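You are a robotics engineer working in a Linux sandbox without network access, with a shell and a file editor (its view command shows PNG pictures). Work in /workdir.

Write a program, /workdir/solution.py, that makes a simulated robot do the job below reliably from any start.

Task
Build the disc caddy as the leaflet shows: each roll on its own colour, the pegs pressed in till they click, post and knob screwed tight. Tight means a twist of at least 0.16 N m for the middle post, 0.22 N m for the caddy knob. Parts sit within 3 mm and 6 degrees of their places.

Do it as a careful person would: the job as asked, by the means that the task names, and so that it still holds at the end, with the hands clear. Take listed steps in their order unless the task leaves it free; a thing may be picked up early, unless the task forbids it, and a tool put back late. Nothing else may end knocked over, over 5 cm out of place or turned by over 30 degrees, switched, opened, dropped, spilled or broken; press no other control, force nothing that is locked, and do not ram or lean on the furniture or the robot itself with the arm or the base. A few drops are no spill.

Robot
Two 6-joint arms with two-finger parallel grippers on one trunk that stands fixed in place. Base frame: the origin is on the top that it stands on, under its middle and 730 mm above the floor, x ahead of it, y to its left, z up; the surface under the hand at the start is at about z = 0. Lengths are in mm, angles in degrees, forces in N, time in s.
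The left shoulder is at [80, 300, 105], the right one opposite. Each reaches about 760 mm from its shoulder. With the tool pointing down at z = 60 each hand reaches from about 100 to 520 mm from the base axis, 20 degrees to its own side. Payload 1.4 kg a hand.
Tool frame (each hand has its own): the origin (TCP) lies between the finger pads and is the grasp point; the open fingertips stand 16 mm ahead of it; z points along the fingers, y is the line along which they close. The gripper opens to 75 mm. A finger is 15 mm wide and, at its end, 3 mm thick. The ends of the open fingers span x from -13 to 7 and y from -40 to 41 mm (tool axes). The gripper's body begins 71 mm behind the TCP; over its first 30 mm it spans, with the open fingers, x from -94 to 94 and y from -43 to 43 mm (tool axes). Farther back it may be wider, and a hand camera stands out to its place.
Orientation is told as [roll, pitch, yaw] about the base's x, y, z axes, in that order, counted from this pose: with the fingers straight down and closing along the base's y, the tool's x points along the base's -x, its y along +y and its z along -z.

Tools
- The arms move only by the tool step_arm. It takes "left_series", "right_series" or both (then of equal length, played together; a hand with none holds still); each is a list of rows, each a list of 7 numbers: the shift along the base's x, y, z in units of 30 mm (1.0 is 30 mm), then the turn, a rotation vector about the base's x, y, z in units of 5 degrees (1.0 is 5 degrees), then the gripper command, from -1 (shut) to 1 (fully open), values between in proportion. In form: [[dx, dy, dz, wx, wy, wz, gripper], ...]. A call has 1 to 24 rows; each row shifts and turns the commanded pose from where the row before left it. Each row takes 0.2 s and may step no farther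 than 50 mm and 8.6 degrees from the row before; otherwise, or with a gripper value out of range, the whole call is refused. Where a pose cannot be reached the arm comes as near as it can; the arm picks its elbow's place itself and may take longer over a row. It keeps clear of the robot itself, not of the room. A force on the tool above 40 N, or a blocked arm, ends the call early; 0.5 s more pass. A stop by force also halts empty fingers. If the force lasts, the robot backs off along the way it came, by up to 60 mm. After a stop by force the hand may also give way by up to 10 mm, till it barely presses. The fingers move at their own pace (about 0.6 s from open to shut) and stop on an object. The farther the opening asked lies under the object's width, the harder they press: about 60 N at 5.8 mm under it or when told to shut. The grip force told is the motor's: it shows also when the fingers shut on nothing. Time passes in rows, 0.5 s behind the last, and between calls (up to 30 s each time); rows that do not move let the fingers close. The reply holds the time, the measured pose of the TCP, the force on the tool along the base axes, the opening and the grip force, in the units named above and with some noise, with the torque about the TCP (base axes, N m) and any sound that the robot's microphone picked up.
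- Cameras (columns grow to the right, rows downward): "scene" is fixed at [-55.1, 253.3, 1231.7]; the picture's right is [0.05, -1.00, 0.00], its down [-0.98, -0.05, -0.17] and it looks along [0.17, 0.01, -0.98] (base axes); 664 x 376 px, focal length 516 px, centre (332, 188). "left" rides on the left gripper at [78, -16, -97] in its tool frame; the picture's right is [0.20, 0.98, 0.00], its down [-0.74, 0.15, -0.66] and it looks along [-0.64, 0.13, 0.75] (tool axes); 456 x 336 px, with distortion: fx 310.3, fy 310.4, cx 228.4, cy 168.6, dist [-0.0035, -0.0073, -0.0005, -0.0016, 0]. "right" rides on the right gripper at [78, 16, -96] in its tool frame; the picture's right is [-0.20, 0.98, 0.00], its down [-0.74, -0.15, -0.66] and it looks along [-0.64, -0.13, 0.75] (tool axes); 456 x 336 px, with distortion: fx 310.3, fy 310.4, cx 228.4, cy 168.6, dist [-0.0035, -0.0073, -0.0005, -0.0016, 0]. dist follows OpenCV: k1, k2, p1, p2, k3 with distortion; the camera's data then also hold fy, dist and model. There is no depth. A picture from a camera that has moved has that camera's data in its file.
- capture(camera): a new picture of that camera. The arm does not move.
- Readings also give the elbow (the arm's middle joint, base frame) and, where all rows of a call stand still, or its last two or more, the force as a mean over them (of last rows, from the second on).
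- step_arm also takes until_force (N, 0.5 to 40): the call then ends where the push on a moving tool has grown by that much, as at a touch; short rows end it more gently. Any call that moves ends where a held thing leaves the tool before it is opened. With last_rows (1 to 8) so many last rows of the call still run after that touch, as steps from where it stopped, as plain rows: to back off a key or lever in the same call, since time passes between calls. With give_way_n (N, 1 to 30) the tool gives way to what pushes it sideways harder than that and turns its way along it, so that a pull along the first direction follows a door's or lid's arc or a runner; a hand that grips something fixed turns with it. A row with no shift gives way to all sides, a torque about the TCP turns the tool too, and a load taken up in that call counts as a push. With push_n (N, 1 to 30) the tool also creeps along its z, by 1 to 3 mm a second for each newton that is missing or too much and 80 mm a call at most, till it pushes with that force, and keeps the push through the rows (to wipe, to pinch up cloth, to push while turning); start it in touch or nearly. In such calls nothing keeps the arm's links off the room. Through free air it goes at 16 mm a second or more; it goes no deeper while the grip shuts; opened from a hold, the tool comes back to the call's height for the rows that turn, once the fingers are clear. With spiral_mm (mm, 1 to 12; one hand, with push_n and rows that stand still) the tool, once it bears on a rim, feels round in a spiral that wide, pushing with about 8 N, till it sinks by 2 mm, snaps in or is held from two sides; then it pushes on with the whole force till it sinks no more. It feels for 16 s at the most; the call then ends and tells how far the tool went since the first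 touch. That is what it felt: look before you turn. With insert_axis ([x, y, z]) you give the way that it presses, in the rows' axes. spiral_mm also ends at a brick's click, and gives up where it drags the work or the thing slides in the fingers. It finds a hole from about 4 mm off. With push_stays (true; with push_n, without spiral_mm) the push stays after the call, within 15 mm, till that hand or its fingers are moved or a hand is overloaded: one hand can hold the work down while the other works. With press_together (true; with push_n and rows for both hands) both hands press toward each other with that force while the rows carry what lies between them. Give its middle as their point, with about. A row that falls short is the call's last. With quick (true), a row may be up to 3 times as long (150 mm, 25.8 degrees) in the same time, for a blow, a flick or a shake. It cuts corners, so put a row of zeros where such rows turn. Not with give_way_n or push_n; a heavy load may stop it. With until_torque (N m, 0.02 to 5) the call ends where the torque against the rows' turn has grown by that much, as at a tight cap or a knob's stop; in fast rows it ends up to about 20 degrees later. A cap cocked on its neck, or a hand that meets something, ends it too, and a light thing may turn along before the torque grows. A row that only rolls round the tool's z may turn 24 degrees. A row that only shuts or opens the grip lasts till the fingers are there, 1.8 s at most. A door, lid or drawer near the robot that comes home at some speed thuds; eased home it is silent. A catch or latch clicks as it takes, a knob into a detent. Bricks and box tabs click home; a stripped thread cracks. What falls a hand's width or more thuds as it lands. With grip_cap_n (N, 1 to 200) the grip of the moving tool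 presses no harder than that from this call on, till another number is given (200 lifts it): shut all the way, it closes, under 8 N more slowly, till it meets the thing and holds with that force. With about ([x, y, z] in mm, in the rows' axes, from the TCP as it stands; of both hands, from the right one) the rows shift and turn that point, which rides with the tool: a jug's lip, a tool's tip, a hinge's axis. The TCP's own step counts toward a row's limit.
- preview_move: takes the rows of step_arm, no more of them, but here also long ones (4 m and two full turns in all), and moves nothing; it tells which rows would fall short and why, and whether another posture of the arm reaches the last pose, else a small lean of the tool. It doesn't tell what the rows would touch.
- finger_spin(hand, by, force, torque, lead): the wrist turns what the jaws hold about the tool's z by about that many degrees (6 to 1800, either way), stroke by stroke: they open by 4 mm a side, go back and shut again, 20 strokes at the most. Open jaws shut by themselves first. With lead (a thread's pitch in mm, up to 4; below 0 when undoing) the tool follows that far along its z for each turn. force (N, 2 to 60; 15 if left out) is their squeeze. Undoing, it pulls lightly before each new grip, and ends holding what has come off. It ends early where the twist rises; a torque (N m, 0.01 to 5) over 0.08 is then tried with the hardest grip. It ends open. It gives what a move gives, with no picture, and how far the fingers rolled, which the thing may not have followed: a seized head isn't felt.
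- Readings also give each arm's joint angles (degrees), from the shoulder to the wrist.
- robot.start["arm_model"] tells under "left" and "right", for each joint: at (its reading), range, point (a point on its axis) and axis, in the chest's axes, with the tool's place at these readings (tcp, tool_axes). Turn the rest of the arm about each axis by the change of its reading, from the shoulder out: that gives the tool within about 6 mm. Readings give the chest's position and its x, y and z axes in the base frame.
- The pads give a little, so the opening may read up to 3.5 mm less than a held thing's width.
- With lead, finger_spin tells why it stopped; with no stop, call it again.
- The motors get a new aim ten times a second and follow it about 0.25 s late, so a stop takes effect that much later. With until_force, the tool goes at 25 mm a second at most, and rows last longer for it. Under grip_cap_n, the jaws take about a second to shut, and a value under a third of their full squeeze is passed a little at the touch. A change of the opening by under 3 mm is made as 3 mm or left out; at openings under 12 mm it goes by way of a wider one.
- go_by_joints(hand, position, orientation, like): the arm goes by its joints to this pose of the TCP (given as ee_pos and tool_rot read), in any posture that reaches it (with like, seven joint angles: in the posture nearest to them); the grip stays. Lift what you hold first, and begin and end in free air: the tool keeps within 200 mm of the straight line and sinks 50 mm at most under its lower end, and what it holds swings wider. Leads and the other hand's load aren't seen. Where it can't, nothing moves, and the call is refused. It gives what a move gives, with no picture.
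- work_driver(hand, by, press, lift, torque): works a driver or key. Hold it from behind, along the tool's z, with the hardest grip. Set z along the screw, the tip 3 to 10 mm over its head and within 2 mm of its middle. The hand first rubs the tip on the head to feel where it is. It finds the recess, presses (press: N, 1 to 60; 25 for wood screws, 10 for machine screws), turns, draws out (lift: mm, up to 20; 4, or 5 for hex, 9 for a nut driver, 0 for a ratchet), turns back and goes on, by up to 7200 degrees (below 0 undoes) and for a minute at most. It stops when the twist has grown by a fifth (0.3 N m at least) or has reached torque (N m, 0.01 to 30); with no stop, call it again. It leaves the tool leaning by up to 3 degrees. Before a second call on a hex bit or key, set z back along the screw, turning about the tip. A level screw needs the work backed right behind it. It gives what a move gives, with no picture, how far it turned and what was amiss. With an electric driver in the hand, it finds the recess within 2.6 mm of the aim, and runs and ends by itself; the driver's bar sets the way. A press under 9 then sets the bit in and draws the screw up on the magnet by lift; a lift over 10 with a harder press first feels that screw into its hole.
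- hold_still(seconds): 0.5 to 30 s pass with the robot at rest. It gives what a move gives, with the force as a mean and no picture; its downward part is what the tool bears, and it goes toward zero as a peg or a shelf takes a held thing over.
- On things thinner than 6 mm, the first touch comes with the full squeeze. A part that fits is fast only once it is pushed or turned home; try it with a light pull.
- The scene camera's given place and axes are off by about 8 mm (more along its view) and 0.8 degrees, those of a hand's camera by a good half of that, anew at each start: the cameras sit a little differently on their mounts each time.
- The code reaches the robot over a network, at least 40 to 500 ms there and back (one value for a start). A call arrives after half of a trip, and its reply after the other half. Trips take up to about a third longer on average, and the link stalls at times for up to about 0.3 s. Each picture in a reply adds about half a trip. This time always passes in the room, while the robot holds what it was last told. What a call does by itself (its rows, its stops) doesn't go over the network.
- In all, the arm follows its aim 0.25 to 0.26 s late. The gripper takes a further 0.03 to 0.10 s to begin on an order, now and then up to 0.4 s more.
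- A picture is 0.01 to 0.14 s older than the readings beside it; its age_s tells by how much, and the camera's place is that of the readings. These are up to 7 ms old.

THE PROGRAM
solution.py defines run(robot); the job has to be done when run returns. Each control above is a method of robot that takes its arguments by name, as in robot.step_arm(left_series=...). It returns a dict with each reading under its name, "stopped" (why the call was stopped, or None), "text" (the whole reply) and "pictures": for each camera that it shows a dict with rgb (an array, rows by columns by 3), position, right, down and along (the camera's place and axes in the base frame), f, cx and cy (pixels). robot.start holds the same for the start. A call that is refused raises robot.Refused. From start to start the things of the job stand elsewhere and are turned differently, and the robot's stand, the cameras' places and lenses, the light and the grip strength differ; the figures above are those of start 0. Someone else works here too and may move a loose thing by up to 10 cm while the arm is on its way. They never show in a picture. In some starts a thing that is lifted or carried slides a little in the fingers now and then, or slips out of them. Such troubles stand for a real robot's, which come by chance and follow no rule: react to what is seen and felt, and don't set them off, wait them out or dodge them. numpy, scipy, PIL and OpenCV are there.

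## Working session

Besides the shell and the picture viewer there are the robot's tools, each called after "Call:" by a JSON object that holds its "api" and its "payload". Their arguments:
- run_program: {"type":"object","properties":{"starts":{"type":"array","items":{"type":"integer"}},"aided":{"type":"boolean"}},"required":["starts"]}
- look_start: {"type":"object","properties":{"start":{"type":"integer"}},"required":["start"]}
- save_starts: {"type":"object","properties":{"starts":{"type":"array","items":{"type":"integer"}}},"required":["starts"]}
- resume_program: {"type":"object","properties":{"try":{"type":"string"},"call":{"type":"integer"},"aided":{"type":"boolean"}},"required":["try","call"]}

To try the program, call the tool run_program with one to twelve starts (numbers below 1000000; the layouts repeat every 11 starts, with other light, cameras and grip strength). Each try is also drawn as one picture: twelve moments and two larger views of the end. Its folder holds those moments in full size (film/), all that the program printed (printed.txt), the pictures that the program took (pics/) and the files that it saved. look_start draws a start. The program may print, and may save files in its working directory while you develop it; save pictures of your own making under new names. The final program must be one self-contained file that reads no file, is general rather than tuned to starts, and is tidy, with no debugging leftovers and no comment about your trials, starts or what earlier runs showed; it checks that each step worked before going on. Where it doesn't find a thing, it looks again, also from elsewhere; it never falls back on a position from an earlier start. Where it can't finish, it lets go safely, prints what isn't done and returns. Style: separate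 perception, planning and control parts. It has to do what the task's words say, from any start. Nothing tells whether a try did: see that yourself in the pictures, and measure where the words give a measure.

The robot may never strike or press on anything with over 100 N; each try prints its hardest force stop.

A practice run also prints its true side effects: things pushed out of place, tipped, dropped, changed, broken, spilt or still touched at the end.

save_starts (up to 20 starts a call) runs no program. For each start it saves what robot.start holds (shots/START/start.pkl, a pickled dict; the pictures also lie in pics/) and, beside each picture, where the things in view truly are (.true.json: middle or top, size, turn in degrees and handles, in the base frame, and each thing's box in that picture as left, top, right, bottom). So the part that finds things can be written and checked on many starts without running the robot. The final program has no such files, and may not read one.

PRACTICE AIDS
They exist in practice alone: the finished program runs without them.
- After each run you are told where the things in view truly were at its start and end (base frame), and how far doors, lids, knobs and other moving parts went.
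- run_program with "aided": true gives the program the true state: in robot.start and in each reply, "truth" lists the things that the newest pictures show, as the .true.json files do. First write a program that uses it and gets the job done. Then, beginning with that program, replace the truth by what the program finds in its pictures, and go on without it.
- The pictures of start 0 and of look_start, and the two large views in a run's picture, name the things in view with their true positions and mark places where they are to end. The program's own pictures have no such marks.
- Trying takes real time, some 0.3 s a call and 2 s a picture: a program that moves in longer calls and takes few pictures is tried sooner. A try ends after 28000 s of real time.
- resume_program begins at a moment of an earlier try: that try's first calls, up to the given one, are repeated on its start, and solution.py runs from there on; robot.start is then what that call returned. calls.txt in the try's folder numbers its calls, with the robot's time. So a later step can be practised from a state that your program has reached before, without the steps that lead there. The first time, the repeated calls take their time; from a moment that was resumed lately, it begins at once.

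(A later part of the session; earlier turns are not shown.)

```bash
cd /workdir && cat src/33_room* src/35_world*
```

```text
# ======================================================================================
# Perception: the walls beside the table and the leaflets behind the kit
# ======================================================================================

TABLE_LOW, TABLE_HIGH = (-40.0, -620.0), (620.0, 900.0)
WALL_BEYOND_TABLE, OVERVIEW_DOUBT = 15.0, 25.0
LEAFLET_LEAN, LEAFLET_TOP = 0.55, 290.0


def colour_cast(views):
    """A camera's cast, from the table's wood: the yellower half of what the views show of its top."""
    points = np.pad(table_spots((100, -450), (450, 600), 6), ((0, 0), (0, 1)))
    pixels = [view.project(points) for view in views]
    tones = np.vstack([sample(view.tone_image, seen[view.shows(seen)]) for view, seen in zip(views, pixels)])
    return np.median(tones[tones[:, 2] >= np.median(tones[:, 2])], axis=0) - TONES["table"]


def ground_map(view, xs, ys):
    """For a grid on the table: where the view shows it, where it shows wood, and where paper."""
    points = np.stack(np.broadcast_arrays(xs[:, None], ys[None], 0.0), -1)
    pixels = view.project(points)
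    seen = view.shows(pixels) & (view.local(points)[..., 2] > 40)
    light, _, yellow = np.moveaxis(view.tones(pixels), -1, 0)
    return np.array([seen, seen & (yellow > 0.26), seen & (yellow < 0.26) & (light > 4.3)])


class Room:
    """What the arms have to keep off, apart from the things on the table."""

    def __init__(self, overview):
        overview.cast = colour_cast([overview])
        self.left, self.right = (sign * (self.wall_distance(overview, sign) - OVERVIEW_DOUBT) for sign in (1, -1))
        self.ys = np.arange(TABLE_LOW[1], TABLE_HIGH[1], 5.0)
        self.leaflet_foot = np.full(len(self.ys), 2000.0)
        self.berth = 12.0

    @staticmethod
    def wall_distance(overview, sign):
        """Where the table ends on one side. A wall may stand there."""
        distances = np.arange(380.0, 1100.0, 5.0)
        seen, wood, _ = ground_map(overview, np.arange(-40.0, 600.0, 8.0), sign * distances).sum(1)
        table = np.flatnonzero(wood >= 6)
        if len(table) == 0 or seen[table[-1] + 1:table[-1] + 17].sum() < 500:
            return 2000.0
        return distances[table[-1]] + WALL_BEYOND_TABLE

    def refine_walls(self, views):
        """Measure the walls again in closer views, where these show them."""
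        def refined(wall):
            ys = wall + np.sign(wall) * np.arange(-60, 70, 4.0)
            seen, wood, _ = sum(ground_map(view, np.arange(-20.0, 500.0, 8.0), ys).astype(int) for view in views).sum(1)
            table = np.flatnonzero(wood > 0.5 * seen)
            if len(table) == 0 or seen[table[-1] + 1:table[-1] + 4].sum() < 90:
                return wall
            return ys[table[-1]] + np.sign(wall) * WALL_BEYOND_TABLE

        self.left, self.right = refined(self.left), refined(self.right)

    def add_leaflets(self, views, cylinders):
        """Note where the table gives way to large sheets that are none of the known things."""
        xs = np.arange(250.0, 720.0, 5.0)
        seen, wood, paper = sum(ground_map(view, xs, self.ys).astype(int) for view in views)
        sheet = (paper > 0) & (wood < 0.4 * seen) & (self.ys < self.left - 30) & (self.ys > self.right + 30)
        for x, y, radius, _ in cylinders:
            sheet &= np.hypot(xs[:, None] - x, self.ys - y) > radius + 6
        sheet = cv2.morphologyEx(cv2.medianBlur(sheet.astype(np.uint8), 7), cv2.MORPH_OPEN, np.ones((5, 21)))
        foot = np.where(sheet.any(0), xs[sheet.argmax(0)], 2000.0)
        foot = cv2.erode(foot[None], np.ones((1, 9)))[0]
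        self.leaflet_foot = np.minimum(self.leaflet_foot, foot)

    def clearance(self, points):
        x, y, z = points.T
        ahead = np.interp(y, self.ys, self.leaflet_foot) + LEAFLET_LEAN * z - x
        leaflet = np.maximum(ahead / math.hypot(1, LEAFLET_LEAN), z - LEAFLET_TOP)
        return float(min(leaflet.min(), self.left - y.max(), y.min() - self.right)) - self.berth

    def allow_closer(self):
        self.berth = max(self.berth - 6, 0)


# ======================================================================================
# Perception: what stands where
# ======================================================================================

FOUND = 0.3


@dataclass(eq=False)
class Thing:
    shape: Shape
    pose: np.ndarray = None

    @property
    def position(self):
        return self.pose[:3, 3]

    @property
    def cylinders(self):
        """Upright cylinders (x, y, radius, top) round the thing."""
        x, y, radius, _, top = self.shape.bulk.T
        tops = carry(self.pose, np.c_[x, y, top])
        return np.c_[tops[:, :2], radius, tops[:, 2]]


@dataclass(eq=False)
class Part(Thing):
    """A part of the kit, with its place on the base. A peg also has its place in the rack."""
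    kind: Kind = None
    seat: np.ndarray = None
    hole: np.ndarray = None
    threaded: bool = False
    mounted: bool = False
    last_seen: np.ndarray = None

    @staticmethod
    def of(kind, seat, hole=None):
        return Part(kind.shape, None, kind, np.array(seat, float), hole)


def standing(spot, yaw=0.0):
    return pose_of((spot[0], spot[1], 0), rot_z(yaw))


def levelled(pose):
    return standing(pose[:3, 3], heading(pose[:3, 0]))


def spots_round(point, reach, step=2.5):
    return table_spots(point[:2] - reach, point[:2] + reach + 1, step)


def find_mount(view, mount, opening):
    """Where the camera sits on the hand, from the fingers' outline in its picture."""
    shape, view = finger_shape(opening), view.seen_from(mount)
    starts = [pose_of(mount[:3, :2] @ shift) for shift in itertools.product((0, -7, 7), repeat=2)]
    fit = max((fit_pose(view, shape, np.eye(4), [6, 6, 6, 0.02, 0.02, 0.02], reaches=(16, 12, 8, 5, 3, 2, 2),
                        start=start) for start in starts), key=lambda fit: fit.support)
    return shifted(mount, -fit.pose[:3, 3])


def search_base(views, filled=(), spots=None):
    """The likeliest level pose of the base, and its score."""
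    spots = table_spots(TABLE_LOW, TABLE_HIGH, 5) if spots is None else spots
    centres = spots[np.argsort(-sifted_scores(views, BASE_EDGE, spots))[:250]]
    headings = np.arange(0, 360, 6.0)
    centres, headings = np.repeat(centres, len(headings), 0), np.tile(headings, len(centres))
    scores = probe_scores(views, base_probe(filled), centres, headings)
    return standing(centres[scores.argmax()], headings[scores.argmax()]), float(scores.max())


def search_rack(views, filled, free):
    """The likeliest pose of the rack, given which of its holes have pegs in them, and its score."""
    spots = table_spots(TABLE_LOW, TABLE_HIGH, 2.5)
    rows = len(np.unique(spots[:, 0]))
    maps, best = [], (None, 0.0)
    for probe in (HOLE_PROBE, PEG.probe):
        scores = sifted_scores(views, probe.lifted(RACK_HOLES[0][2]), spots) * free(spots)
        maps.append(np.pad(cv2.dilate(scores.reshape(rows, -1).astype(np.float32), np.ones((2, 2))), 40))
    for yaw in range(0, 360, 2):
        corners = np.round(np.array(RACK_HOLES) @ rot_z(yaw).T / 2.5).astype(int) + 40
        total = np.mean([maps[full][i:i + rows, j:j + len(spots) // rows] for full, (i, j, _) in zip(filled, corners)], 0)
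        if total.max() > best[1]:
            best = standing(spots[total.argmax()] - 1.25, yaw), float(total.max())
    return best


class World:
    """The kit as last seen. A part that is in the hand, or has not been found, has no pose."""

    def __init__(self, overview):
        self.room = Room(overview)
        self.base, self.rack = Thing(BASE_SHAPE), Thing(RACK_SHAPE)
        self.post = Part.of(POST, BASE_TOP * UP)
        self.rolls = {colour: Part.of(ROLLS[colour], POCKETS[colour] + BASE_TOP * UP) for colour in COLOURS}
        self.pegs = [Part.of(PEG, socket + (SOCKET_TOP - 10.5) * UP, hole) for socket, hole in zip(SOCKETS, RACK_HOLES)]
        self.lid, self.collar, self.knob = Part.of(LID, 114 * UP), Part.of(COLLAR, 140 * UP), Part.of(KNOB, 156 * UP)
        self.footprints, self.setbacks, self.base_in_doubt = [], [], False

    @property
    def parts(self):
        return [*self.rolls.values(), self.post, self.lid, self.collar, self.knob, *self.pegs]

    @property
    def steps(self):
        """The parts of each step, in the leaflet's order."""
        return [[self.post], list(self.rolls.values()), self.pegs, [self.lid], [self.collar], [self.knob]]

    @property
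    def filled(self):
        return [colour for colour, roll in self.rolls.items() if roll.mounted]

    @property
    def caddy_shape(self):
        return BASE_SHAPE.joined((part.shape, part.seat) for part in self.parts if part.mounted)

    def things(self, *but):
        return [thing for thing in (self.base, self.rack, *self.parts) if thing.pose is not None and thing not in but]

    def cylinders(self, *but):
        return np.vstack([np.zeros((0, 4))] + [thing.cylinders for thing in self.things(*but)])

    def free(self, spots, *but):
        """Which spots of the table are not taken by a known thing or by the robot."""
        free = np.ones(len(spots), bool)
        for x, y, radius, _ in [*self.cylinders(*but), *ROBOT_CYLINDERS]:
            free &= np.hypot(spots[:, 0] - x, spots[:, 1] - y) > radius + 4
        return free

    def kit_area(self, step):
        """Spots of the table that lie between places where things of the kit have stood."""
        hull = cv2.convexHull(np.array(self.footprints, np.float32))
        spots = table_spots(TABLE_LOW, TABLE_HIGH, step)
        return spots[[cv2.pointPolygonTest(hull, spot.tolist(), False) >= 0 for spot in spots]]

    def set_base(self, pose):
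        self.base.pose = levelled(pose)
        for part in self.parts:
            if part.mounted:
                part.pose = self.base.pose @ pose_of(part.seat)

    def set_mounted(self, part):
        part.mounted, part.pose = True, self.base.pose @ pose_of(part.seat)

    def take_up(self, part):
        part.pose = part.hole = None

    def lose(self, part):
        """Forget where a part is, and with a peg in the rack also the rack and its other pegs."""
        lost = [part] if part.hole is None else [peg for peg in self.pegs if peg.hole is not None]
        for thing in lost:
            thing.last_seen, thing.pose = (part if part.hole is None else self.rack).position, None
        if part.hole is not None:
            self.rack.pose = None

    def set_rack(self, pose):
        self.rack.pose = levelled(pose)
        for peg in self.pegs:
            if peg.hole is not None:
                peg.pose = self.rack.pose @ pose_of(peg.hole)

    def search(self, views, part, spots=None):
        """Search the table for a loose part. Gives whether it was found."""
        spots = table_spots(TABLE_LOW, TABLE_HIGH, 2.5) if spots is None else spots
        spots = spots[self.free(spots, part)]
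        scores = sifted_scores(views, part.kind.probe, spots)
        note("search", part.kind.name, [(*spots[k].round().tolist(), round(float(scores[k]), 2)) for k in peaks(scores, spots, 30, 2)])  # DEV
        if len(spots) == 0 or scores.max() < FOUND:
            return False
        part.pose = standing(spots[scores.argmax()])
        return True

    def search_pegs(self, views):
        """Search the table for the rack with the pegs that are still in it."""
        pegs = [peg for peg in self.pegs if peg.hole is not None]
        pose, score = search_rack(views, [peg in pegs for peg in self.pegs],
                                  lambda spots: self.free(spots, self.rack, *pegs))
        note("rack", pose[:3, 3], heading(pose[:3, 0]), score)  # DEV
        if score > 0.8 * FOUND:
            self.set_rack(pose)
        return score > 0.8 * FOUND

    def search_again(self, views, part, near=None):
        if part.hole is not None:
            return self.search_pegs(views)
        views = [view.without(self.things(part, self.lid)) for view in views]
        return self.search(views, part, None if near is None else spots_round(near, 160))

    def search_base_again(self, views):
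        """Search for the base round where it was. Gives whether it was found."""
        pose, _ = search_base(views, self.filled, spots_round(self.base.position, 130, 5))
        fits = [fit_pose(view, self.caddy_shape, pose, [10, 10, 1.5, 0.4, 0.4, 5], reaches=(14, 10, 6, 4, 3, 2, 2),
                         start=start) for view in views for start in (pose, self.base.pose)]
        fit = max(fits, key=lambda fit: fit.count * fit.support)
        note("base again", difference(fit.pose, self.base.pose), fit.support, fit.count)  # DEV
        if fit.support > 0.5:
            self.set_base(fit.pose)
            self.base_in_doubt = False
        return fit.support > 0.5

    def sight_base(self, view):
        """The base's pose in the axes of a camera whose own pose is only roughly known, or None."""
        pose, score = search_base([view], self.filled)
        fit = fit_pose(view, self.caddy_shape, pose, [30, 30, 30, 6, 6, 6], reaches=(20, 14, 10, 6, 4, 3, 2, 2))
        return inverse(view.pose) @ fit.pose if score > 0.2 and fit.support > 0.6 else None

    def take_in(self, views):
        """Search a survey for all that has not been found yet."""
        for part in self.parts:
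            if part.pose is None and part.hole is None:
                self.search(views, part)
        if self.rack.pose is None:
            self.search_pegs(views)
        self.room.refine_walls(views)
        self.room.add_leaflets(views, self.cylinders())
        note("walls", self.room.left, self.room.right)  # DEV
        self.footprints += [thing.position[:2] for thing in self.things()]

    def locate(self, view, part, reach=10.0):
        """Measure a loose part that is expected within reach of where it was. Gives its pose in this picture, or None."""
        if part.hole is not None:
            return self.locate_in_rack(view, part)
        spots, height = spots_round(part.position, reach), part.position[2]
        scores = probe_scores([view], part.kind.probe.lifted(height), spots)
        guess = raised(standing(spots[scores.argmax()]), height)
        fits = [fit_pose(view, part.shape, part.pose, [reach, reach, 1.2, 0.3, 0.3, 0.01], self.things(part),
                         (8, 5, 3, 2, 2), start=start) for start in (part.pose, guess)]
        fit = max(fits, key=lambda fit: fit.count)
        note("locate", part.kind.name, fit.pose[:3, 3] - part.position, round(fit.support, 2), fit.count, round(scores.max(), 2))  # DEV
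        if fit.support + scores.max() < 0.75 or fit.count < 12:
            return None
        part.pose = raised(standing(fit.pose[:3, 3]), height)
        return fit.pose

    def locate_in_rack(self, view, part):
        """Measure the rack with its pegs and its empty holes, and then one peg."""
        pegs = [peg for peg in self.pegs if peg.hole is not None]
        shape = RACK_SHAPE.joined((PEG.shape if peg in pegs else HOLE_SHAPE, hole) for peg, hole in zip(self.pegs, RACK_HOLES))
        fit = fit_pose(view, shape, self.rack.pose, [8, 8, 1.5, 0.4, 0.4, 4], self.things(self.rack, *pegs),
                       (10, 7, 5, 3, 2, 2))
        note("rack", difference(fit.pose, self.rack.pose), round(fit.support, 2), fit.count)  # DEV
        if fit.support < 0.5:
            return None
        self.set_rack(fit.pose)
        expected = fit.pose @ pose_of(part.hole)
        fit = fit_pose(view, part.shape, expected, [0.6, 0.6, 0.2, 0.3, 0.3, 0.01], self.things(part), (4, 3, 2, 2))
        note("in rack", difference(fit.pose, expected), round(fit.support, 2), fit.count)  # DEV
        return fit.pose if fit.support > 0.45 else expected

    def locate_base(self, view, load=None):
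        """Measure the base with what is on it. Gives its pose as this picture has it, or None."""
        mounted = [part for part in self.parts if part.mounted]
        others = self.things(self.base, *mounted) + ([] if load is None else [load])
        fit = fit_pose(view, self.caddy_shape, self.base.pose, [4, 4, 1.5, 0.4, 0.4, 3], others, (8, 5, 3, 2, 2))
        note("base", difference(fit.pose, self.base.pose), round(fit.support, 2), fit.count)  # DEV
        if fit.support < 0.5 or fit.count < 40:
            return None
        self.set_base(fit.pose)
        return fit.pose

    def locate_seated(self, view, part, gap):
        """Measure a part that is about gap above its seat. Gives its pose and its offset from the seat, or None."""
        expected = self.base.pose @ pose_of(part.seat + gap * UP)
        part.pose = None
        base = self.locate_base(view, Thing(part.shape, expected))
        if base is None:
            part.pose = expected
            return None
        seat = base @ pose_of(part.seat)
        fit = max((fit_pose(view, part.shape, raised(seat, gap), [0.8, 0.8, 5, 1, 1, 0.01], self.things(),
                            start=raised(seat, gap + rise)) for rise in (-3, 0, 3, 6)), key=lambda fit: fit.count)
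        offset = difference(inverse(seat) @ fit.pose, np.eye(4))
        note("seated", part.kind.name, offset, round(fit.support, 2), fit.count)  # DEV
        part.pose = self.base.pose @ pose_of(part.seat + offset[:3])
        return (fit.pose, offset) if fit.support > 0.55 else None

    def locate_held(self, view, tool, part, held):
        """Measure a part's pose in the tool's axes, or None. It can slide and tip between the pads."""
        pose, pads = tool @ held, tool @ pose_of(PAD)
        fit = fit_pose(view, part.shape, pose, [1.0, 0.3, 2.0, 0.3, 0.5, 0.1], self.things(), (8, 5, 3, 2, 2), pads)
        starts = [raised(swung(pose, pads[:3, 3], turn(tip * tool[:3, 1])), -slide)
                  for slide in (0, 4, 8, 13) for tip in (0, -8, 8)]
        slid = max((fit_pose(view, part.shape, pose, [4, 0.3, 8, 0.3, 5, 0.1], self.things(), (8, 5, 3, 2, 2), pads, start)
                    for start in starts), key=lambda fit: fit.count * fit.support)
        note("held", part.kind.name, *(x for f in (fit, slid) for x in (difference(inverse(tool) @ f.pose, held), round(f.support, 2), f.count)))  # DEV
        if slid.support > fit.support + 0.2 and slid.count > fit.count:
            fit = slid
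        return inverse(tool) @ fit.pose if fit.support > 0.45 else None

    def search_held(self, view, tool, part, held):
        """The likeliest pose in the tool's axes of a part that may have slid or swung far between the pads."""
        pads = tool @ pose_of(PAD)
        if fit_pose(view, part.shape, tool @ held, [1, 0.3, 2, 0.3, 0.5, 0.1], self.things(), frame=pads).support > 0.7:
            return held
        slides = np.arange(-12, part.kind.height - part.kind.grip_height, 6)
        starts = [swung(tool @ held @ pose_of(-slide * UP), pads[:3, 3], turn(tip * tool[:3, 1]))
                  for slide in slides for tip in (0, -10, 10, -22, 22, -35, 35, -50, 50, -70, 70, -90, 90)]
        fit = max((fit_pose(view, part.shape, start, [4, 0.3, 4, 0.3, 5, 0.1], self.things(), (8, 5, 3, 2, 2), pads)
                   for start in starts), key=lambda fit: fit.count * fit.support ** 2)
        note("held search", part.kind.name, difference(inverse(tool) @ fit.pose, held), round(fit.support, 2), fit.count)  # DEV
        return inverse(tool) @ fit.pose if fit.support > 0.6 else held
```

```bash
cd /workdir && cat src/50_planning* src/60_control*
```

```text
# ======================================================================================
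# Planning
# ======================================================================================

NO_LOAD = np.zeros((0, 3))
KIT_REACH = 600.0
BETWEEN_ARMS, SELF_GUARD = 65.0, 65.0
ROOM_TO_TAKE, ROOM_TO_LET_GO, AMPLE = 16.0, 8.0, 25.0


def at_height(pose, height):
    return raised(pose, height - pose[2, 3])


def distance_from_link(points, start, end):
    along = np.clip((points - start) @ (end - start) / length(end - start) ** 2, 0, 1)[:, None]
    return np.linalg.norm(points - start - along * (end - start), axis=1).min()


def distance_from_cylinder(points, x, y, radius, top):
    """The least distance of some points from an upright cylinder; below 0 inside it."""
    side, over = np.hypot(points[:, 0] - x, points[:, 1] - y) - radius, points[:, 2] - top
    gaps = np.sqrt(np.maximum(side, 0) ** 2 + np.maximum(over, 0) ** 2) + np.minimum(np.maximum(side, over), 0)
    return gaps.min(initial=np.inf)


def load_points(shape, held):
    """Points round a held shape, in the tool's axes."""
    return carry(held, [(x, y, z) + polar(radius, angle) for x, y, radius, *heights in shape.bulk
                        for z in heights for angle in np.arange(0, 360, min(45, 600 / radius))])


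def grip_of(kind, pitch):
    """The pose in the tool's axes of an upright part that has the pads on its axis."""
    pose = tool_pose(kind.grip_height * UP, 0, pitch)
    return inverse(shifted(pose, -pose[:3, :3] @ PAD))


def holding(held, foot, yaw):
    """The tool, facing along yaw, that has a part with the pose held in its axes standing at the pose foot."""
    tool = foot @ inverse(held)
    return swung(tool, foot[:3, 3], turn(foot[:3, 2] * (yaw - yaw_of(tool))))


def squared(held):
    """A part's pose in the tool's axes once the pads have centred it."""
    axis = unit(held[:3, 2] * [1, 0, 1])
    return pose_of(held[:3, 3] * [1, 0, 1], np.c_[np.cross([0, 1, 0], axis), [0, 1, 0], axis])


def joint_path(*stations):
    path = []
    for start, goal in zip(stations, stations[1:]):
        path += list(np.linspace(start, goal, int(abs(goal - start).max() / 3) + 2)[1:])
    return path


def straight_path(model, start, goal):
    """Joint readings along the straight line between two tool poses."""
    step = difference(goal, start)
    count = int(max(length(step[:3]) / 15, length(step[3:]) / 5)) + 1
    return [model.angles(nudged(start, step * (k + 1) / count)) for k in range(count)]


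def turning_path(model, start, centre, angle):
    """Joint readings for a turn about the vertical through centre."""
    angles = np.linspace(0, angle, int(abs(angle) / 4) + 2)[1:]
    return [model.angles(swung(start, centre, rot_z(part))) for part in angles]


class Planner:
    """Plans for one arm among what is known, leaving out the things in but."""

    def __init__(self, arm, other, world, but=()):
        self.model, self.allows, self.world, self.but = arm.model, arm.allows, world, but
        things = world.cylinders(*but)
        self.floor = max(POST.height, *things[:, 3], 0) + 15
        self.other_upper_arm = other.model.links(other.angles)[:2]
        other_arm = np.linspace(other.model.foot, carry(other.tool, (-110, 0, -160)), 5)
        self.cylinders = np.vstack([things, ROBOT_CYLINDERS, [(x, y, 60, 900) for x, y, _ in other_arm]])

    def clearance(self, pose, points):
        """How far points in the tool's axes stay from the things, the room and the robot itself."""
        points, q = carry(pose, points), self.model.angles(pose)
        if q is None:
            return -99.0
        shoulder, elbow, wrist = self.model.links(q)
        own = distance_from_link(points, shoulder, elbow) - UPPER_ARM_RADIUS
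        points = np.vstack([points, carry(wrist, WRIST_MOTOR)])
        other = distance_from_link(points, *self.other_upper_arm) - UPPER_ARM_RADIUS - BETWEEN_ARMS
        least = min(own, other, self.world.room.clearance(points), AMPLE)
        low, high = points.min(0) - AMPLE, points.max(0) + AMPLE
        outside = np.maximum(low[:2] - self.cylinders[:, :2], self.cylinders[:, :2] - high[:2]).max(1)
        for x, y, radius, top in self.cylinders[(outside < self.cylinders[:, 2]) & (self.cylinders[:, 3] > low[2])]:
            least = min(least, distance_from_cylinder(points[points[:, 2] < top + AMPLE], x, y, radius, top))
        return float(least)

    def permitted(self, pose, rise, depth, opening):
        """Whether the robot's own guard lets the tool go from rise above a pose to depth below it."""
        closer = shifted(pose, -polar(3, self.model.bearing(pose[:3, 3])))
        points = carry(raised(closer, -depth), hand_points(FULL_OPENING))
        if all(distance_from_cylinder(points, *fixed) > SELF_GUARD for fixed in ROBOT_CYLINDERS if fixed[3] > 50):
            return True
        return self.allows([raised(closer, rise), raised(closer, -depth)], opening)

    def reachable(self, pose, margin=4.0):
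        """The pose, tipped outward and untwisted about the tool's point as the wrist needs; None if out of reach."""
        axis = polar(1, self.model.bearing(pose[:3, 3]) - 90)
        for tilt in np.arange(0, 56, 1.5):
            tipped = pose_of(pose[:3, 3], turn(axis * tilt) @ pose[:3, :3])
            q = self.model.angles(tipped)
            excess = 0 if q is None else abs(q[5]) - JOINT_RANGE[5, 1] + margin
            if excess > 0:
                tipped = tipped @ pose_of(rotation=rot_z(math.copysign(1.3 * excess + 0.5, q[5] * self.model.chain.sign)))
                q = self.model.angles(tipped)
            if joint_margin(q) >= margin:
                return tipped
        return None

    def above(self, pose, points):
        """The lowest reachable pose over this one at which the points are above all things."""
        for _ in range(12):
            tipped = self.reachable(pose)
            lack = 0 if tipped is None else self.floor - carry(tipped, points)[:, 2].min()
            if lack < 1:
                break
            pose = raised(pose, lack + 1)
        return tipped

    def gate(self, pose, points):
        """The pose over this one that is above all things, or else the highest that needs little tipping."""
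        options = itertools.chain([self.above(pose, points)],
                                  (self.reachable(raised(pose, height)) for height in range(150, 0, -15)))
        return next((option for option in options
                     if option is not None and length(difference(option, pose)[3:]) < 33), pose)

    def upright_path(self, pose, start, goal):
        """Joint readings on the vertical through a pose from one height of the tool to another."""
        heights = np.linspace(start, goal, int(abs(goal - start) / 12) + 2)[1:]
        poses = [self.reachable(at_height(pose, height), 2.0) for height in heights]
        return [None if pose is None else self.model.angles(pose) for pose in poses]

    def crossing(self, first, last, points):
        """A short path of joint readings between two high poses that keeps well clear, else the clearest, or None."""
        ground, model = self.model.foot * [1, 1, 0], self.model
        stations = [model.angles(first), model.angles(last)]

        @functools.cache
        def room(one, other):
            path = joint_path(stations[one], stations[other])[::2]
            return min(self.clearance(model.tool(q), points) for q in path)

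        if room(0, 1) > 12:
            return joint_path(*stations)
        vias = [self.above(tool_pose(ground + polar(reach, bearing) + self.floor * UP, bearing), points)
                for bearing in range(-90, 91, 20) for reach in (210, 290)]
        stations += [model.angles(via) for via in vias if via is not None]
        chains = [(0, *stops, 1) for count in range(3) for stops in itertools.permutations(range(2, len(stations)), count)]
        chains.sort(key=lambda chain: sum(length((stations[i] - stations[k]) * [2, 1, 1, 0.5, 0.5, 0.3]) + 10
                                          for i, k in zip(chain, chain[1:])))
        for wanted in (12, 6, 1):
            for chain in chains:
                if all(room(*edge) > wanted for edge in zip(chain, chain[1:])):
                    return joint_path(*(stations[k] for k in chain))
        return None

    def route(self, start, goal, load=NO_LOAD):
        """Three legs of joint readings: up from start, across above the things, and down to goal. Or None."""
        points = np.vstack([hand_points(FULL_OPENING, 12), load])
        first, last = self.gate(start, points), self.gate(goal, points)
        across = self.crossing(first, last, points)
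        if across is None:
            return None
        return (self.upright_path(start, start[2, 3], first[2, 3]) if first[2, 3] > start[2, 3] + 1 else [], across,
                self.upright_path(goal, last[2, 3], goal[2, 3]) if last[2, 3] > goal[2, 3] + 1 else [])

    def overhead(self, spot, yaw, pitch, margin=25.0):
        """A pose with the fingers above all things at a spot, or None if it is too close to anything."""
        pose = self.reachable(tool_pose((spot[0], spot[1], self.floor + margin), yaw, pitch))
        clear = pose is not None and self.clearance(pose, hand_points(FULL_OPENING)) > margin - 10
        return pose if clear else None

    def viewing_pose(self, lens, foot, height, yaw):
        """A pose above all things, facing along yaw if it can, from which the camera sees a part past the fingers."""
        view, hand = copy.copy(lens), hand_points(FULL_OPENING)
        for swing, distance in itertools.product((0, -35, 35, -70, 70, -110, 110, 180), range(0, 200, 15)):
            pose = self.above(tool_pose(foot - polar(distance, yaw + swing), yaw + swing), hand)
            if pose is not None:
                view.pose = pose @ self.model.mount
                pixels = view.project(foot + np.outer(np.linspace(0, height, 4), UP))
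                framed = pixels[:, 1].min() > 50 and abs(pixels - view.centre).max() < 150
                if framed and view.shows(pixels).all() and self.clearance(pose, hand) > 8:
                    return pose
        return None

    def parking_pose(self):
        """High up, and swung outward as far as the room allows."""
        foot, sign = self.model.foot, self.model.chain.sign
        poses = [self.reachable(tool_pose(foot + polar(190, sign * bearing) + 160 * UP, sign * bearing, 20))
                 for bearing in range(45, -30, -5)]
        return next((pose for pose in poses if self.clearance(pose, hand_points(FULL_OPENING)) > 20), poses[-1])

    def survey_poses(self, lens, count, spots=None):
        """Poses from which the hand's camera sees the spots, or the table round this arm, from two sides."""
        foot, room = self.model.foot, self.world.room
        middle = foot if self.world.base.pose is None else self.world.base.position
        if spots is None:
            spots = table_spots((50, room.right), (520, room.left - 40), 30)
            spots = spots[(np.linalg.norm(spots - foot[:2], axis=1) < 600) & self.world.free(spots, *self.world.things())]
            spots = spots[np.linalg.norm(spots - middle[:2], axis=1) < KIT_REACH]
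        options, view = [], copy.copy(lens)
        for bearing, reach, yaw, pitch in itertools.product(range(-90, 91, 15), (190, 260), range(-100, 101, 50), (0, 14)):
            pose = self.overhead(foot + polar(reach, bearing), bearing + yaw, pitch) if reach < 200 or pitch else None
            if pose is not None and length((pose[:3, 3] - middle)[:2]) < KIT_REACH:
                view.pose = pose @ self.model.mount
                ends = [np.c_[spots, np.full(len(spots), z)] for z in (0, 70)]
                seen = np.all([view.shows(view.project(points), 20) for points in ends], axis=0)
                distance = np.linalg.norm(ends[0] - view.eye, axis=1)
                options.append((pose, seen * np.clip(1.6 - distance / 560, 0, 1)))
        chosen, need = [], np.ones(len(spots))
        while options and len(chosen) < count:
            pose, gain = options.pop(int(np.argmax([gain @ need for _, gain in options])))
            chosen.append(pose)
            need *= 1 - 0.8 * gain
        return sorted(chosen, key=lambda pose: self.model.bearing(pose[:3, 3]))

    def calibration_poses(self, centre, count):
        """Poses as unlike as can be, from which the camera sees the whole base between the open fingers."""
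        model, bearing, options = self.model, self.model.bearing(centre), []
        for yaw, distance, pitch in itertools.product(range(-90, 91, 15), range(50, 351, 25), (0, 15, 30)):
            spot = centre - polar(distance, bearing + yaw)
            pose = self.overhead(spot, bearing + yaw, pitch) if spot[0] < centre[0] + 20 else None
            if pose is not None:
                x, y, depth = carry(inverse(pose @ model.mount), centre + BASE_TOP * UP)
                if abs(x / depth) < 0.25 and -0.3 < y / depth < -0.05:
                    options.append((model.angles(pose), pose, depth))
        options = [option for option in options if option[2] < min(depth for *_, depth in options) + 110]
        chosen = [min(options, key=lambda option: abs(option[0][5]) + option[2])] if options else []
        while 0 < len(chosen) < count:
            chosen.append(max(options, key=lambda option: min(
                length((option[0] - other[0]) * [1, 1, 1, 1, 1, 0.4]) for other in chosen)))
        return [pose for _, pose, _ in sorted(chosen, key=lambda option: option[0][5])]

    def grasp_merit(self, kind, held, foot, yaw, rise, room, rival=-99.0):
        """How good it is to hold a part so at a place and to move it straight up by rise; below 0 by what it lacks.

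        The reckoning ends early where it cannot beat the merit of a rival."""
        pose = holding(held, pose_of(foot), yaw)
        margin = min(self.model.margin(raised(pose, height)) for height in (0, rise)) - 2.5
        if margin < 0:
            return margin - 2
        failed = any(length(step[:2]) < 40 and length(step[3:]) < 20
                     for step in (difference(pose, setback) for setback in self.world.setbacks))
        merit = 25 + min(margin, 6) - abs(yaw - self.model.bearing(foot)) / 30 - 15 * failed
        if merit + 12 <= rival:
            return merit
        clearance = self.clearance(pose, hand_points(kind.grip_width + room, 5)) - 2
        if clearance < 0:
            return clearance
        merit += min(clearance, 12)
        if merit <= rival:
            return merit
        eye, middle = carry(pose, self.model.mount[:3, 3]), foot + np.outer([0.05, 0.3, 0.6], kind.height * UP)
        near = [thing for thing in self.world.things(*self.but) if length(thing.position - foot) < 220]
        return merit - 4 * np.mean(np.any([thing.shape.blocks(thing.pose, middle, eye, 3) for thing in near], axis=0))

    def best_yaw(self, kind, held, foot, rise, room, depth=4.0):
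        """The merit and the yaw of the best way to hold a part at a place."""
        yaws = [self.model.bearing(foot) + twist for twist in sorted(range(-130, 131, 5), key=abs)]
        while True:
            best = (-99.0, 0.0)
            for yaw in yaws:
                best = max(best, (self.grasp_merit(kind, held, foot, yaw, rise, room, best[0]), yaw))
            if best[0] < -2 or self.permitted(holding(held, pose_of(foot), best[1]), rise, depth, kind.grip_width + room):
                return best
            yaws.remove(best[1])

    def taking(self, kind, held, foot):
        return self.best_yaw(kind, held, foot, 15, ROOM_TO_TAKE)

    def giving(self, kind, held, foot):
        if foot[2] < 1:
            return self.best_yaw(kind, held, foot, 15, ROOM_TO_LET_GO)
        return self.best_yaw(kind, held, foot, kind.entry + 5, ROOM_TO_LET_GO, 18 if kind is PEG else 4)

    def widest_stroke(self, kind, held, foot):
        """The first and the last yaw of the widest clockwise turn that the hand can give a part."""
        def free(yaw):
            return (self.grasp_merit(kind, held, foot, yaw, 2, ROOM_TO_TAKE) > 0
                    and self.permitted(holding(held, pose_of(foot), yaw), 2, 2, kind.grip_width + ROOM_TO_TAKE))

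        yaws = self.model.bearing(foot) + np.arange(105, -106, -7.5)
        runs = [list(run) for good, run in itertools.groupby(yaws, free) if good]
        return max(((run[0], run[-1]) for run in runs), key=lambda ends: ends[0] - ends[1], default=(0, 0))

    def best_strokes(self, kind, foot):
        """The grip with which a part is best screwed down, and the first and the last yaw of its strokes."""
        options = [(pitch, *self.widest_stroke(kind, grip_of(kind, pitch), foot)) for pitch in kind.pitches]
        pitch, first, last = max(options, key=lambda option: (option[1] - option[2]) * (1 - option[0] / 60))
        return grip_of(kind, pitch), first, last

    def best_grip(self, kind, start, goal):
        """The grip with which a part is best taken from start to goal, or None."""
        best, rank = None, 0.0
        for k, pitch in enumerate(kind.pitches):
            grip = grip_of(kind, pitch)
            merit = self.taking(kind, grip, start)[0]
            if merit - 1.5 * k > rank:
                merit = min(merit, self.giving(kind, grip, goal)[0])
            if merit - 1.5 * k > rank:
                best, rank = grip, merit - 1.5 * k
        note("grip", kind.name, None if best is None else round(math.degrees(math.asin(-best[0, 2]))), round(rank))  # DEV
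        return best

    def free_spots(self, part, taker):
        """Places among the kit's own things with room for a part, those handy for this arm and one at taker first."""
        spots = self.world.kit_area(20.0)
        things = np.vstack([self.world.cylinders(part), ROBOT_CYLINDERS])
        room = (np.linalg.norm(spots[:, None] - things[:, :2], axis=2) - things[:, 2]).min(1) - part.shape.bulk[:, 2].max()
        strain = np.max([abs(np.linalg.norm(spots - foot[:2], axis=1) - 330) for foot in (self.model.foot, taker)], 0)
        cost = strain - 4 * np.minimum(room, 40)
        return [np.r_[spots[k], 0] for k in np.argsort(cost) if room[k] > 15]


# ======================================================================================
# Control
# ======================================================================================

ROW_UNITS = np.array([30, 30, 30, 5, 5, 5])


def jaw_value(opening):
    return float(np.clip(2 * opening / FULL_OPENING - 1, -1, 1))


class Trouble(Exception):
    """A step did not go as planned."""


class Arm:
    """One arm, moved in terms of where its tool truly is."""

    FRICTION_BAND = np.array([0.22, 0.33, 0.28, 0.28, 0.24, 0.3])
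    STIFFNESS = np.radians([80, 80, 80, 10, 10, 10])

    def __init__(self, robot, side):
        self.robot, self.side, self.reading = robot, side, robot.start
        self.chain = Chain(side)
        first = View(robot.start["pictures"][side])
        self.model = ArmModel(self.chain, find_mount(first, inverse(self.read_pose) @ first.pose, self.opening))
        self.lens = self.masked(first, 0.0)
        self.calibrated = self.clicked = False
        self.cast = np.zeros(3)
        self.jaw = 1.0
        self.lead = np.zeros(6)
        self.command = self.read_pose

    def read(self, name):
        return np.array(self.reading[f"{self.side}_{name}"], float)

    @property
    def read_pose(self):
        rotation = Rotation.from_euler("xyz", self.read("tool_rot"), degrees=True).as_matrix()
        return pose_of(self.read("ee_pos"), rotation @ TOOL_DOWN)

    @property
    def angles(self):
        return self.chain.inverse(self.read_pose)

    @property
    def tool(self):
        return self.model.tool(self.angles)

    @property
    def opening(self):
        return float(self.read("opening"))

    @property
    def hindered(self):
        """Whether the last call was cut short, or a link touched something."""
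        return bool(self.reading["stopped"]) or "leant on" in self.reading["text"]

    @property
    def strain(self):
        """How far the commanded pose lies beyond the measured one."""
        return difference(self.command, self.read_pose)

    def masked(self, view, opening):
        view = view.seen_from(self.model.mount)
        view.hide(corners.reshape(8, 3) for corners in hand_sections(opening, HAND_BOXES[:1]))
        return view

    def look(self):
        view = self.masked(View(self.robot.capture(camera=self.side)["pictures"][self.side]), self.opening)
        view.angles, view.cast = self.angles, self.cast
        view.pose = self.model.camera(view.angles)
        return view

    def revise(self, views):
        """Bring earlier views up to date with the model."""
        for view in views:
            view.pose, view.cast = self.model.camera(view.angles), self.cast
        return views

    def allows(self, tools, opening):
        """Whether the robot's guard against meeting itself lets the tool have these poses."""
        via = shifted(tools[0], polar(120, self.model.bearing(tools[0][:3, 3])))
        angles = [self.model.angles(tool) for tool in tools]
        if any(q is None for q in angles):
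            return False
        poses = [self.command, via, *map(self.chain.forward, angles)]
        rows = [[*(difference(after, before) / ROW_UNITS).tolist(), jaw_value(opening)]
                for before, after in zip(poses, poses[1:])]
        text = self.robot.preview_move(**{f"{self.side}_series": rows})["text"]
        short = re.search(r"fall short: row ([\d, ]+)", text)
        return short is None or short[1].strip() == "1" or "would meet" not in text

    def send(self, steps, **options):
        """Play steps (shift in mm, turn in degrees). Gives the reason for an early end, or None."""
        for first in range(0, len(steps), 24):
            batch = np.array(steps[first:first + 24], float)
            rows = [[*row, self.jaw] for row in (batch / ROW_UNITS).tolist()]
            self.reading = self.robot.step_arm(**{f"{self.side}_series": rows}, **options)
            self.clicked |= any(sound in str(self.reading.get("heard")) for sound in ("snap", "click"))
            rebased = self.reading["stopped"] or "out of reach" in self.reading["text"]
            self.command = self.read_pose if rebased else functools.reduce(nudged, batch, self.command)
            if self.reading["stopped"]:
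                break
        return self.reading["stopped"]

    def follow(self, path, pace=40.0, rest=0, **options):
        """Go through joint readings at up to pace mm a row, each joint's aim leading by its friction band."""
        if any(q is None for q in path):
            raise Trouble("a pose is out of reach")
        path = np.array([self.angles, *path])
        aims, lead = [path[0] + self.lead], self.lead
        for before, after in zip(path, path[1:]):
            lead = np.clip(lead + 0.7 * (after - before), -self.FRICTION_BAND, self.FRICTION_BAND)
            aims.append(after + lead)
        poses = [self.chain.forward(q) for q in aims]
        steps = [difference(after, before) for before, after in zip(poses, poses[1:])]
        run = np.cumsum([0] + [max(length(step[:3]) / pace, length(step[3:]) / min(pace / 2, 8)) + 1e-6
                               for step in steps])
        for count in itertools.count(1):
            speeds = np.minimum(1, np.minimum(np.arange(1, count + 1) / 2, np.arange(count, 0, -1) / 2.5))
            if speeds.sum() >= run[-1]:
                break
        stops = np.r_[0, np.cumsum(speeds)] * run[-1] / speeds.sum()
        poses = [self.chain.forward(q) for q in np.array([np.interp(stops, run, q) for q in np.array(aims).T]).T]
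        steps = [difference(after, before) for before, after in zip(poses, poses[1:])]
        stopped = self.send(steps + [np.zeros(6)] * rest, **options)
        self.lead = np.clip(aims[-1] - self.angles, -self.FRICTION_BAND, self.FRICTION_BAND)
        return stopped

    def glide(self, goal, pace=25.0, **options):
        """Go straight to a pose."""
        return self.follow(straight_path(self.model, self.tool, goal), pace, **options)

    def settle(self, goal, point=(0, 0, 0), tolerance=0.6, tries=8):
        """Correct the pose until a point of the tool is within tolerance across. Gives what is left."""
        for attempt in range(tries + 1):
            miss = carry(goal, point) - carry(self.tool, point)
            turned = length(difference(goal, self.tool)[3:])
            note('  settle', miss, round(turned, 2))  # DEV
            if attempt == tries or length(miss[:2]) < tolerance and abs(miss[2]) < tolerance + 0.7 and turned < 0.8:
                return length(miss[:2])
            if self.glide(goal) or attempt > 0 and self.read("ft_force")[2] > 16 and miss[2] < -3:
                raise Trouble("the hand is held back")

    def press(self, point, forces):
        """Push straight down at a point of the tool, harder and harder, until a click is heard or the tool gives way.

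        Each joint's aim leads by as much as it yields under that force, so the tool keeps its place and its lean."""
        q = self.angles
        start, points, axes = self.chain.frames(q)
        yields = (np.cross(carry(start, point) - points, -UP / 1000) * axes).sum(1) / self.STIFFNESS
        aims = [self.chain.forward(q + force * yields) for force in (0, *forces)]
        for before, after in zip(aims, aims[1:]):
            stopped = self.send([difference(after, before) / 2] * 2 + [np.zeros(6)])
            moved = difference(self.read_pose, start)
            note("press", moved, self.read("ft_force"), self.clicked)  # DEV
            if self.clicked or stopped or length(moved[:2]) > 5 or moved[2] < -20:
                break

    def ease(self, slack):
        """Take back a push: go back to the strain that the arm had in free air."""
        step = slack - self.strain
        count = int(max(length(step[:3]) / 10, length(step[3:]) / 4)) + 1
        self.send([step / count] * count)

    def travel(self, legs):
        if legs is None:
            raise Trouble("no clear way to a pose")
        for leg in filter(None, legs):
            if leg[-1] is not None and abs(leg[-1] - self.angles).max() < 0.7:
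                continue
            stopped = self.follow(leg, rest=1)
            if stopped or length(difference(self.model.tool(leg[-1]), self.tool)[:3]) > 25:
                raise Trouble(f"stopped on the way: {stopped or 'out of reach'}")

    def holds_something(self):
        """Shut the jaws, and tell whether anything is between them."""
        self.jaw = -1.0
        self.send([np.zeros(6)] * 8)
        return self.opening > 4

    def set_jaws(self, opening, **options):
        self.jaw = jaw_value(opening)
        self.send([np.zeros(6)], **options)
```

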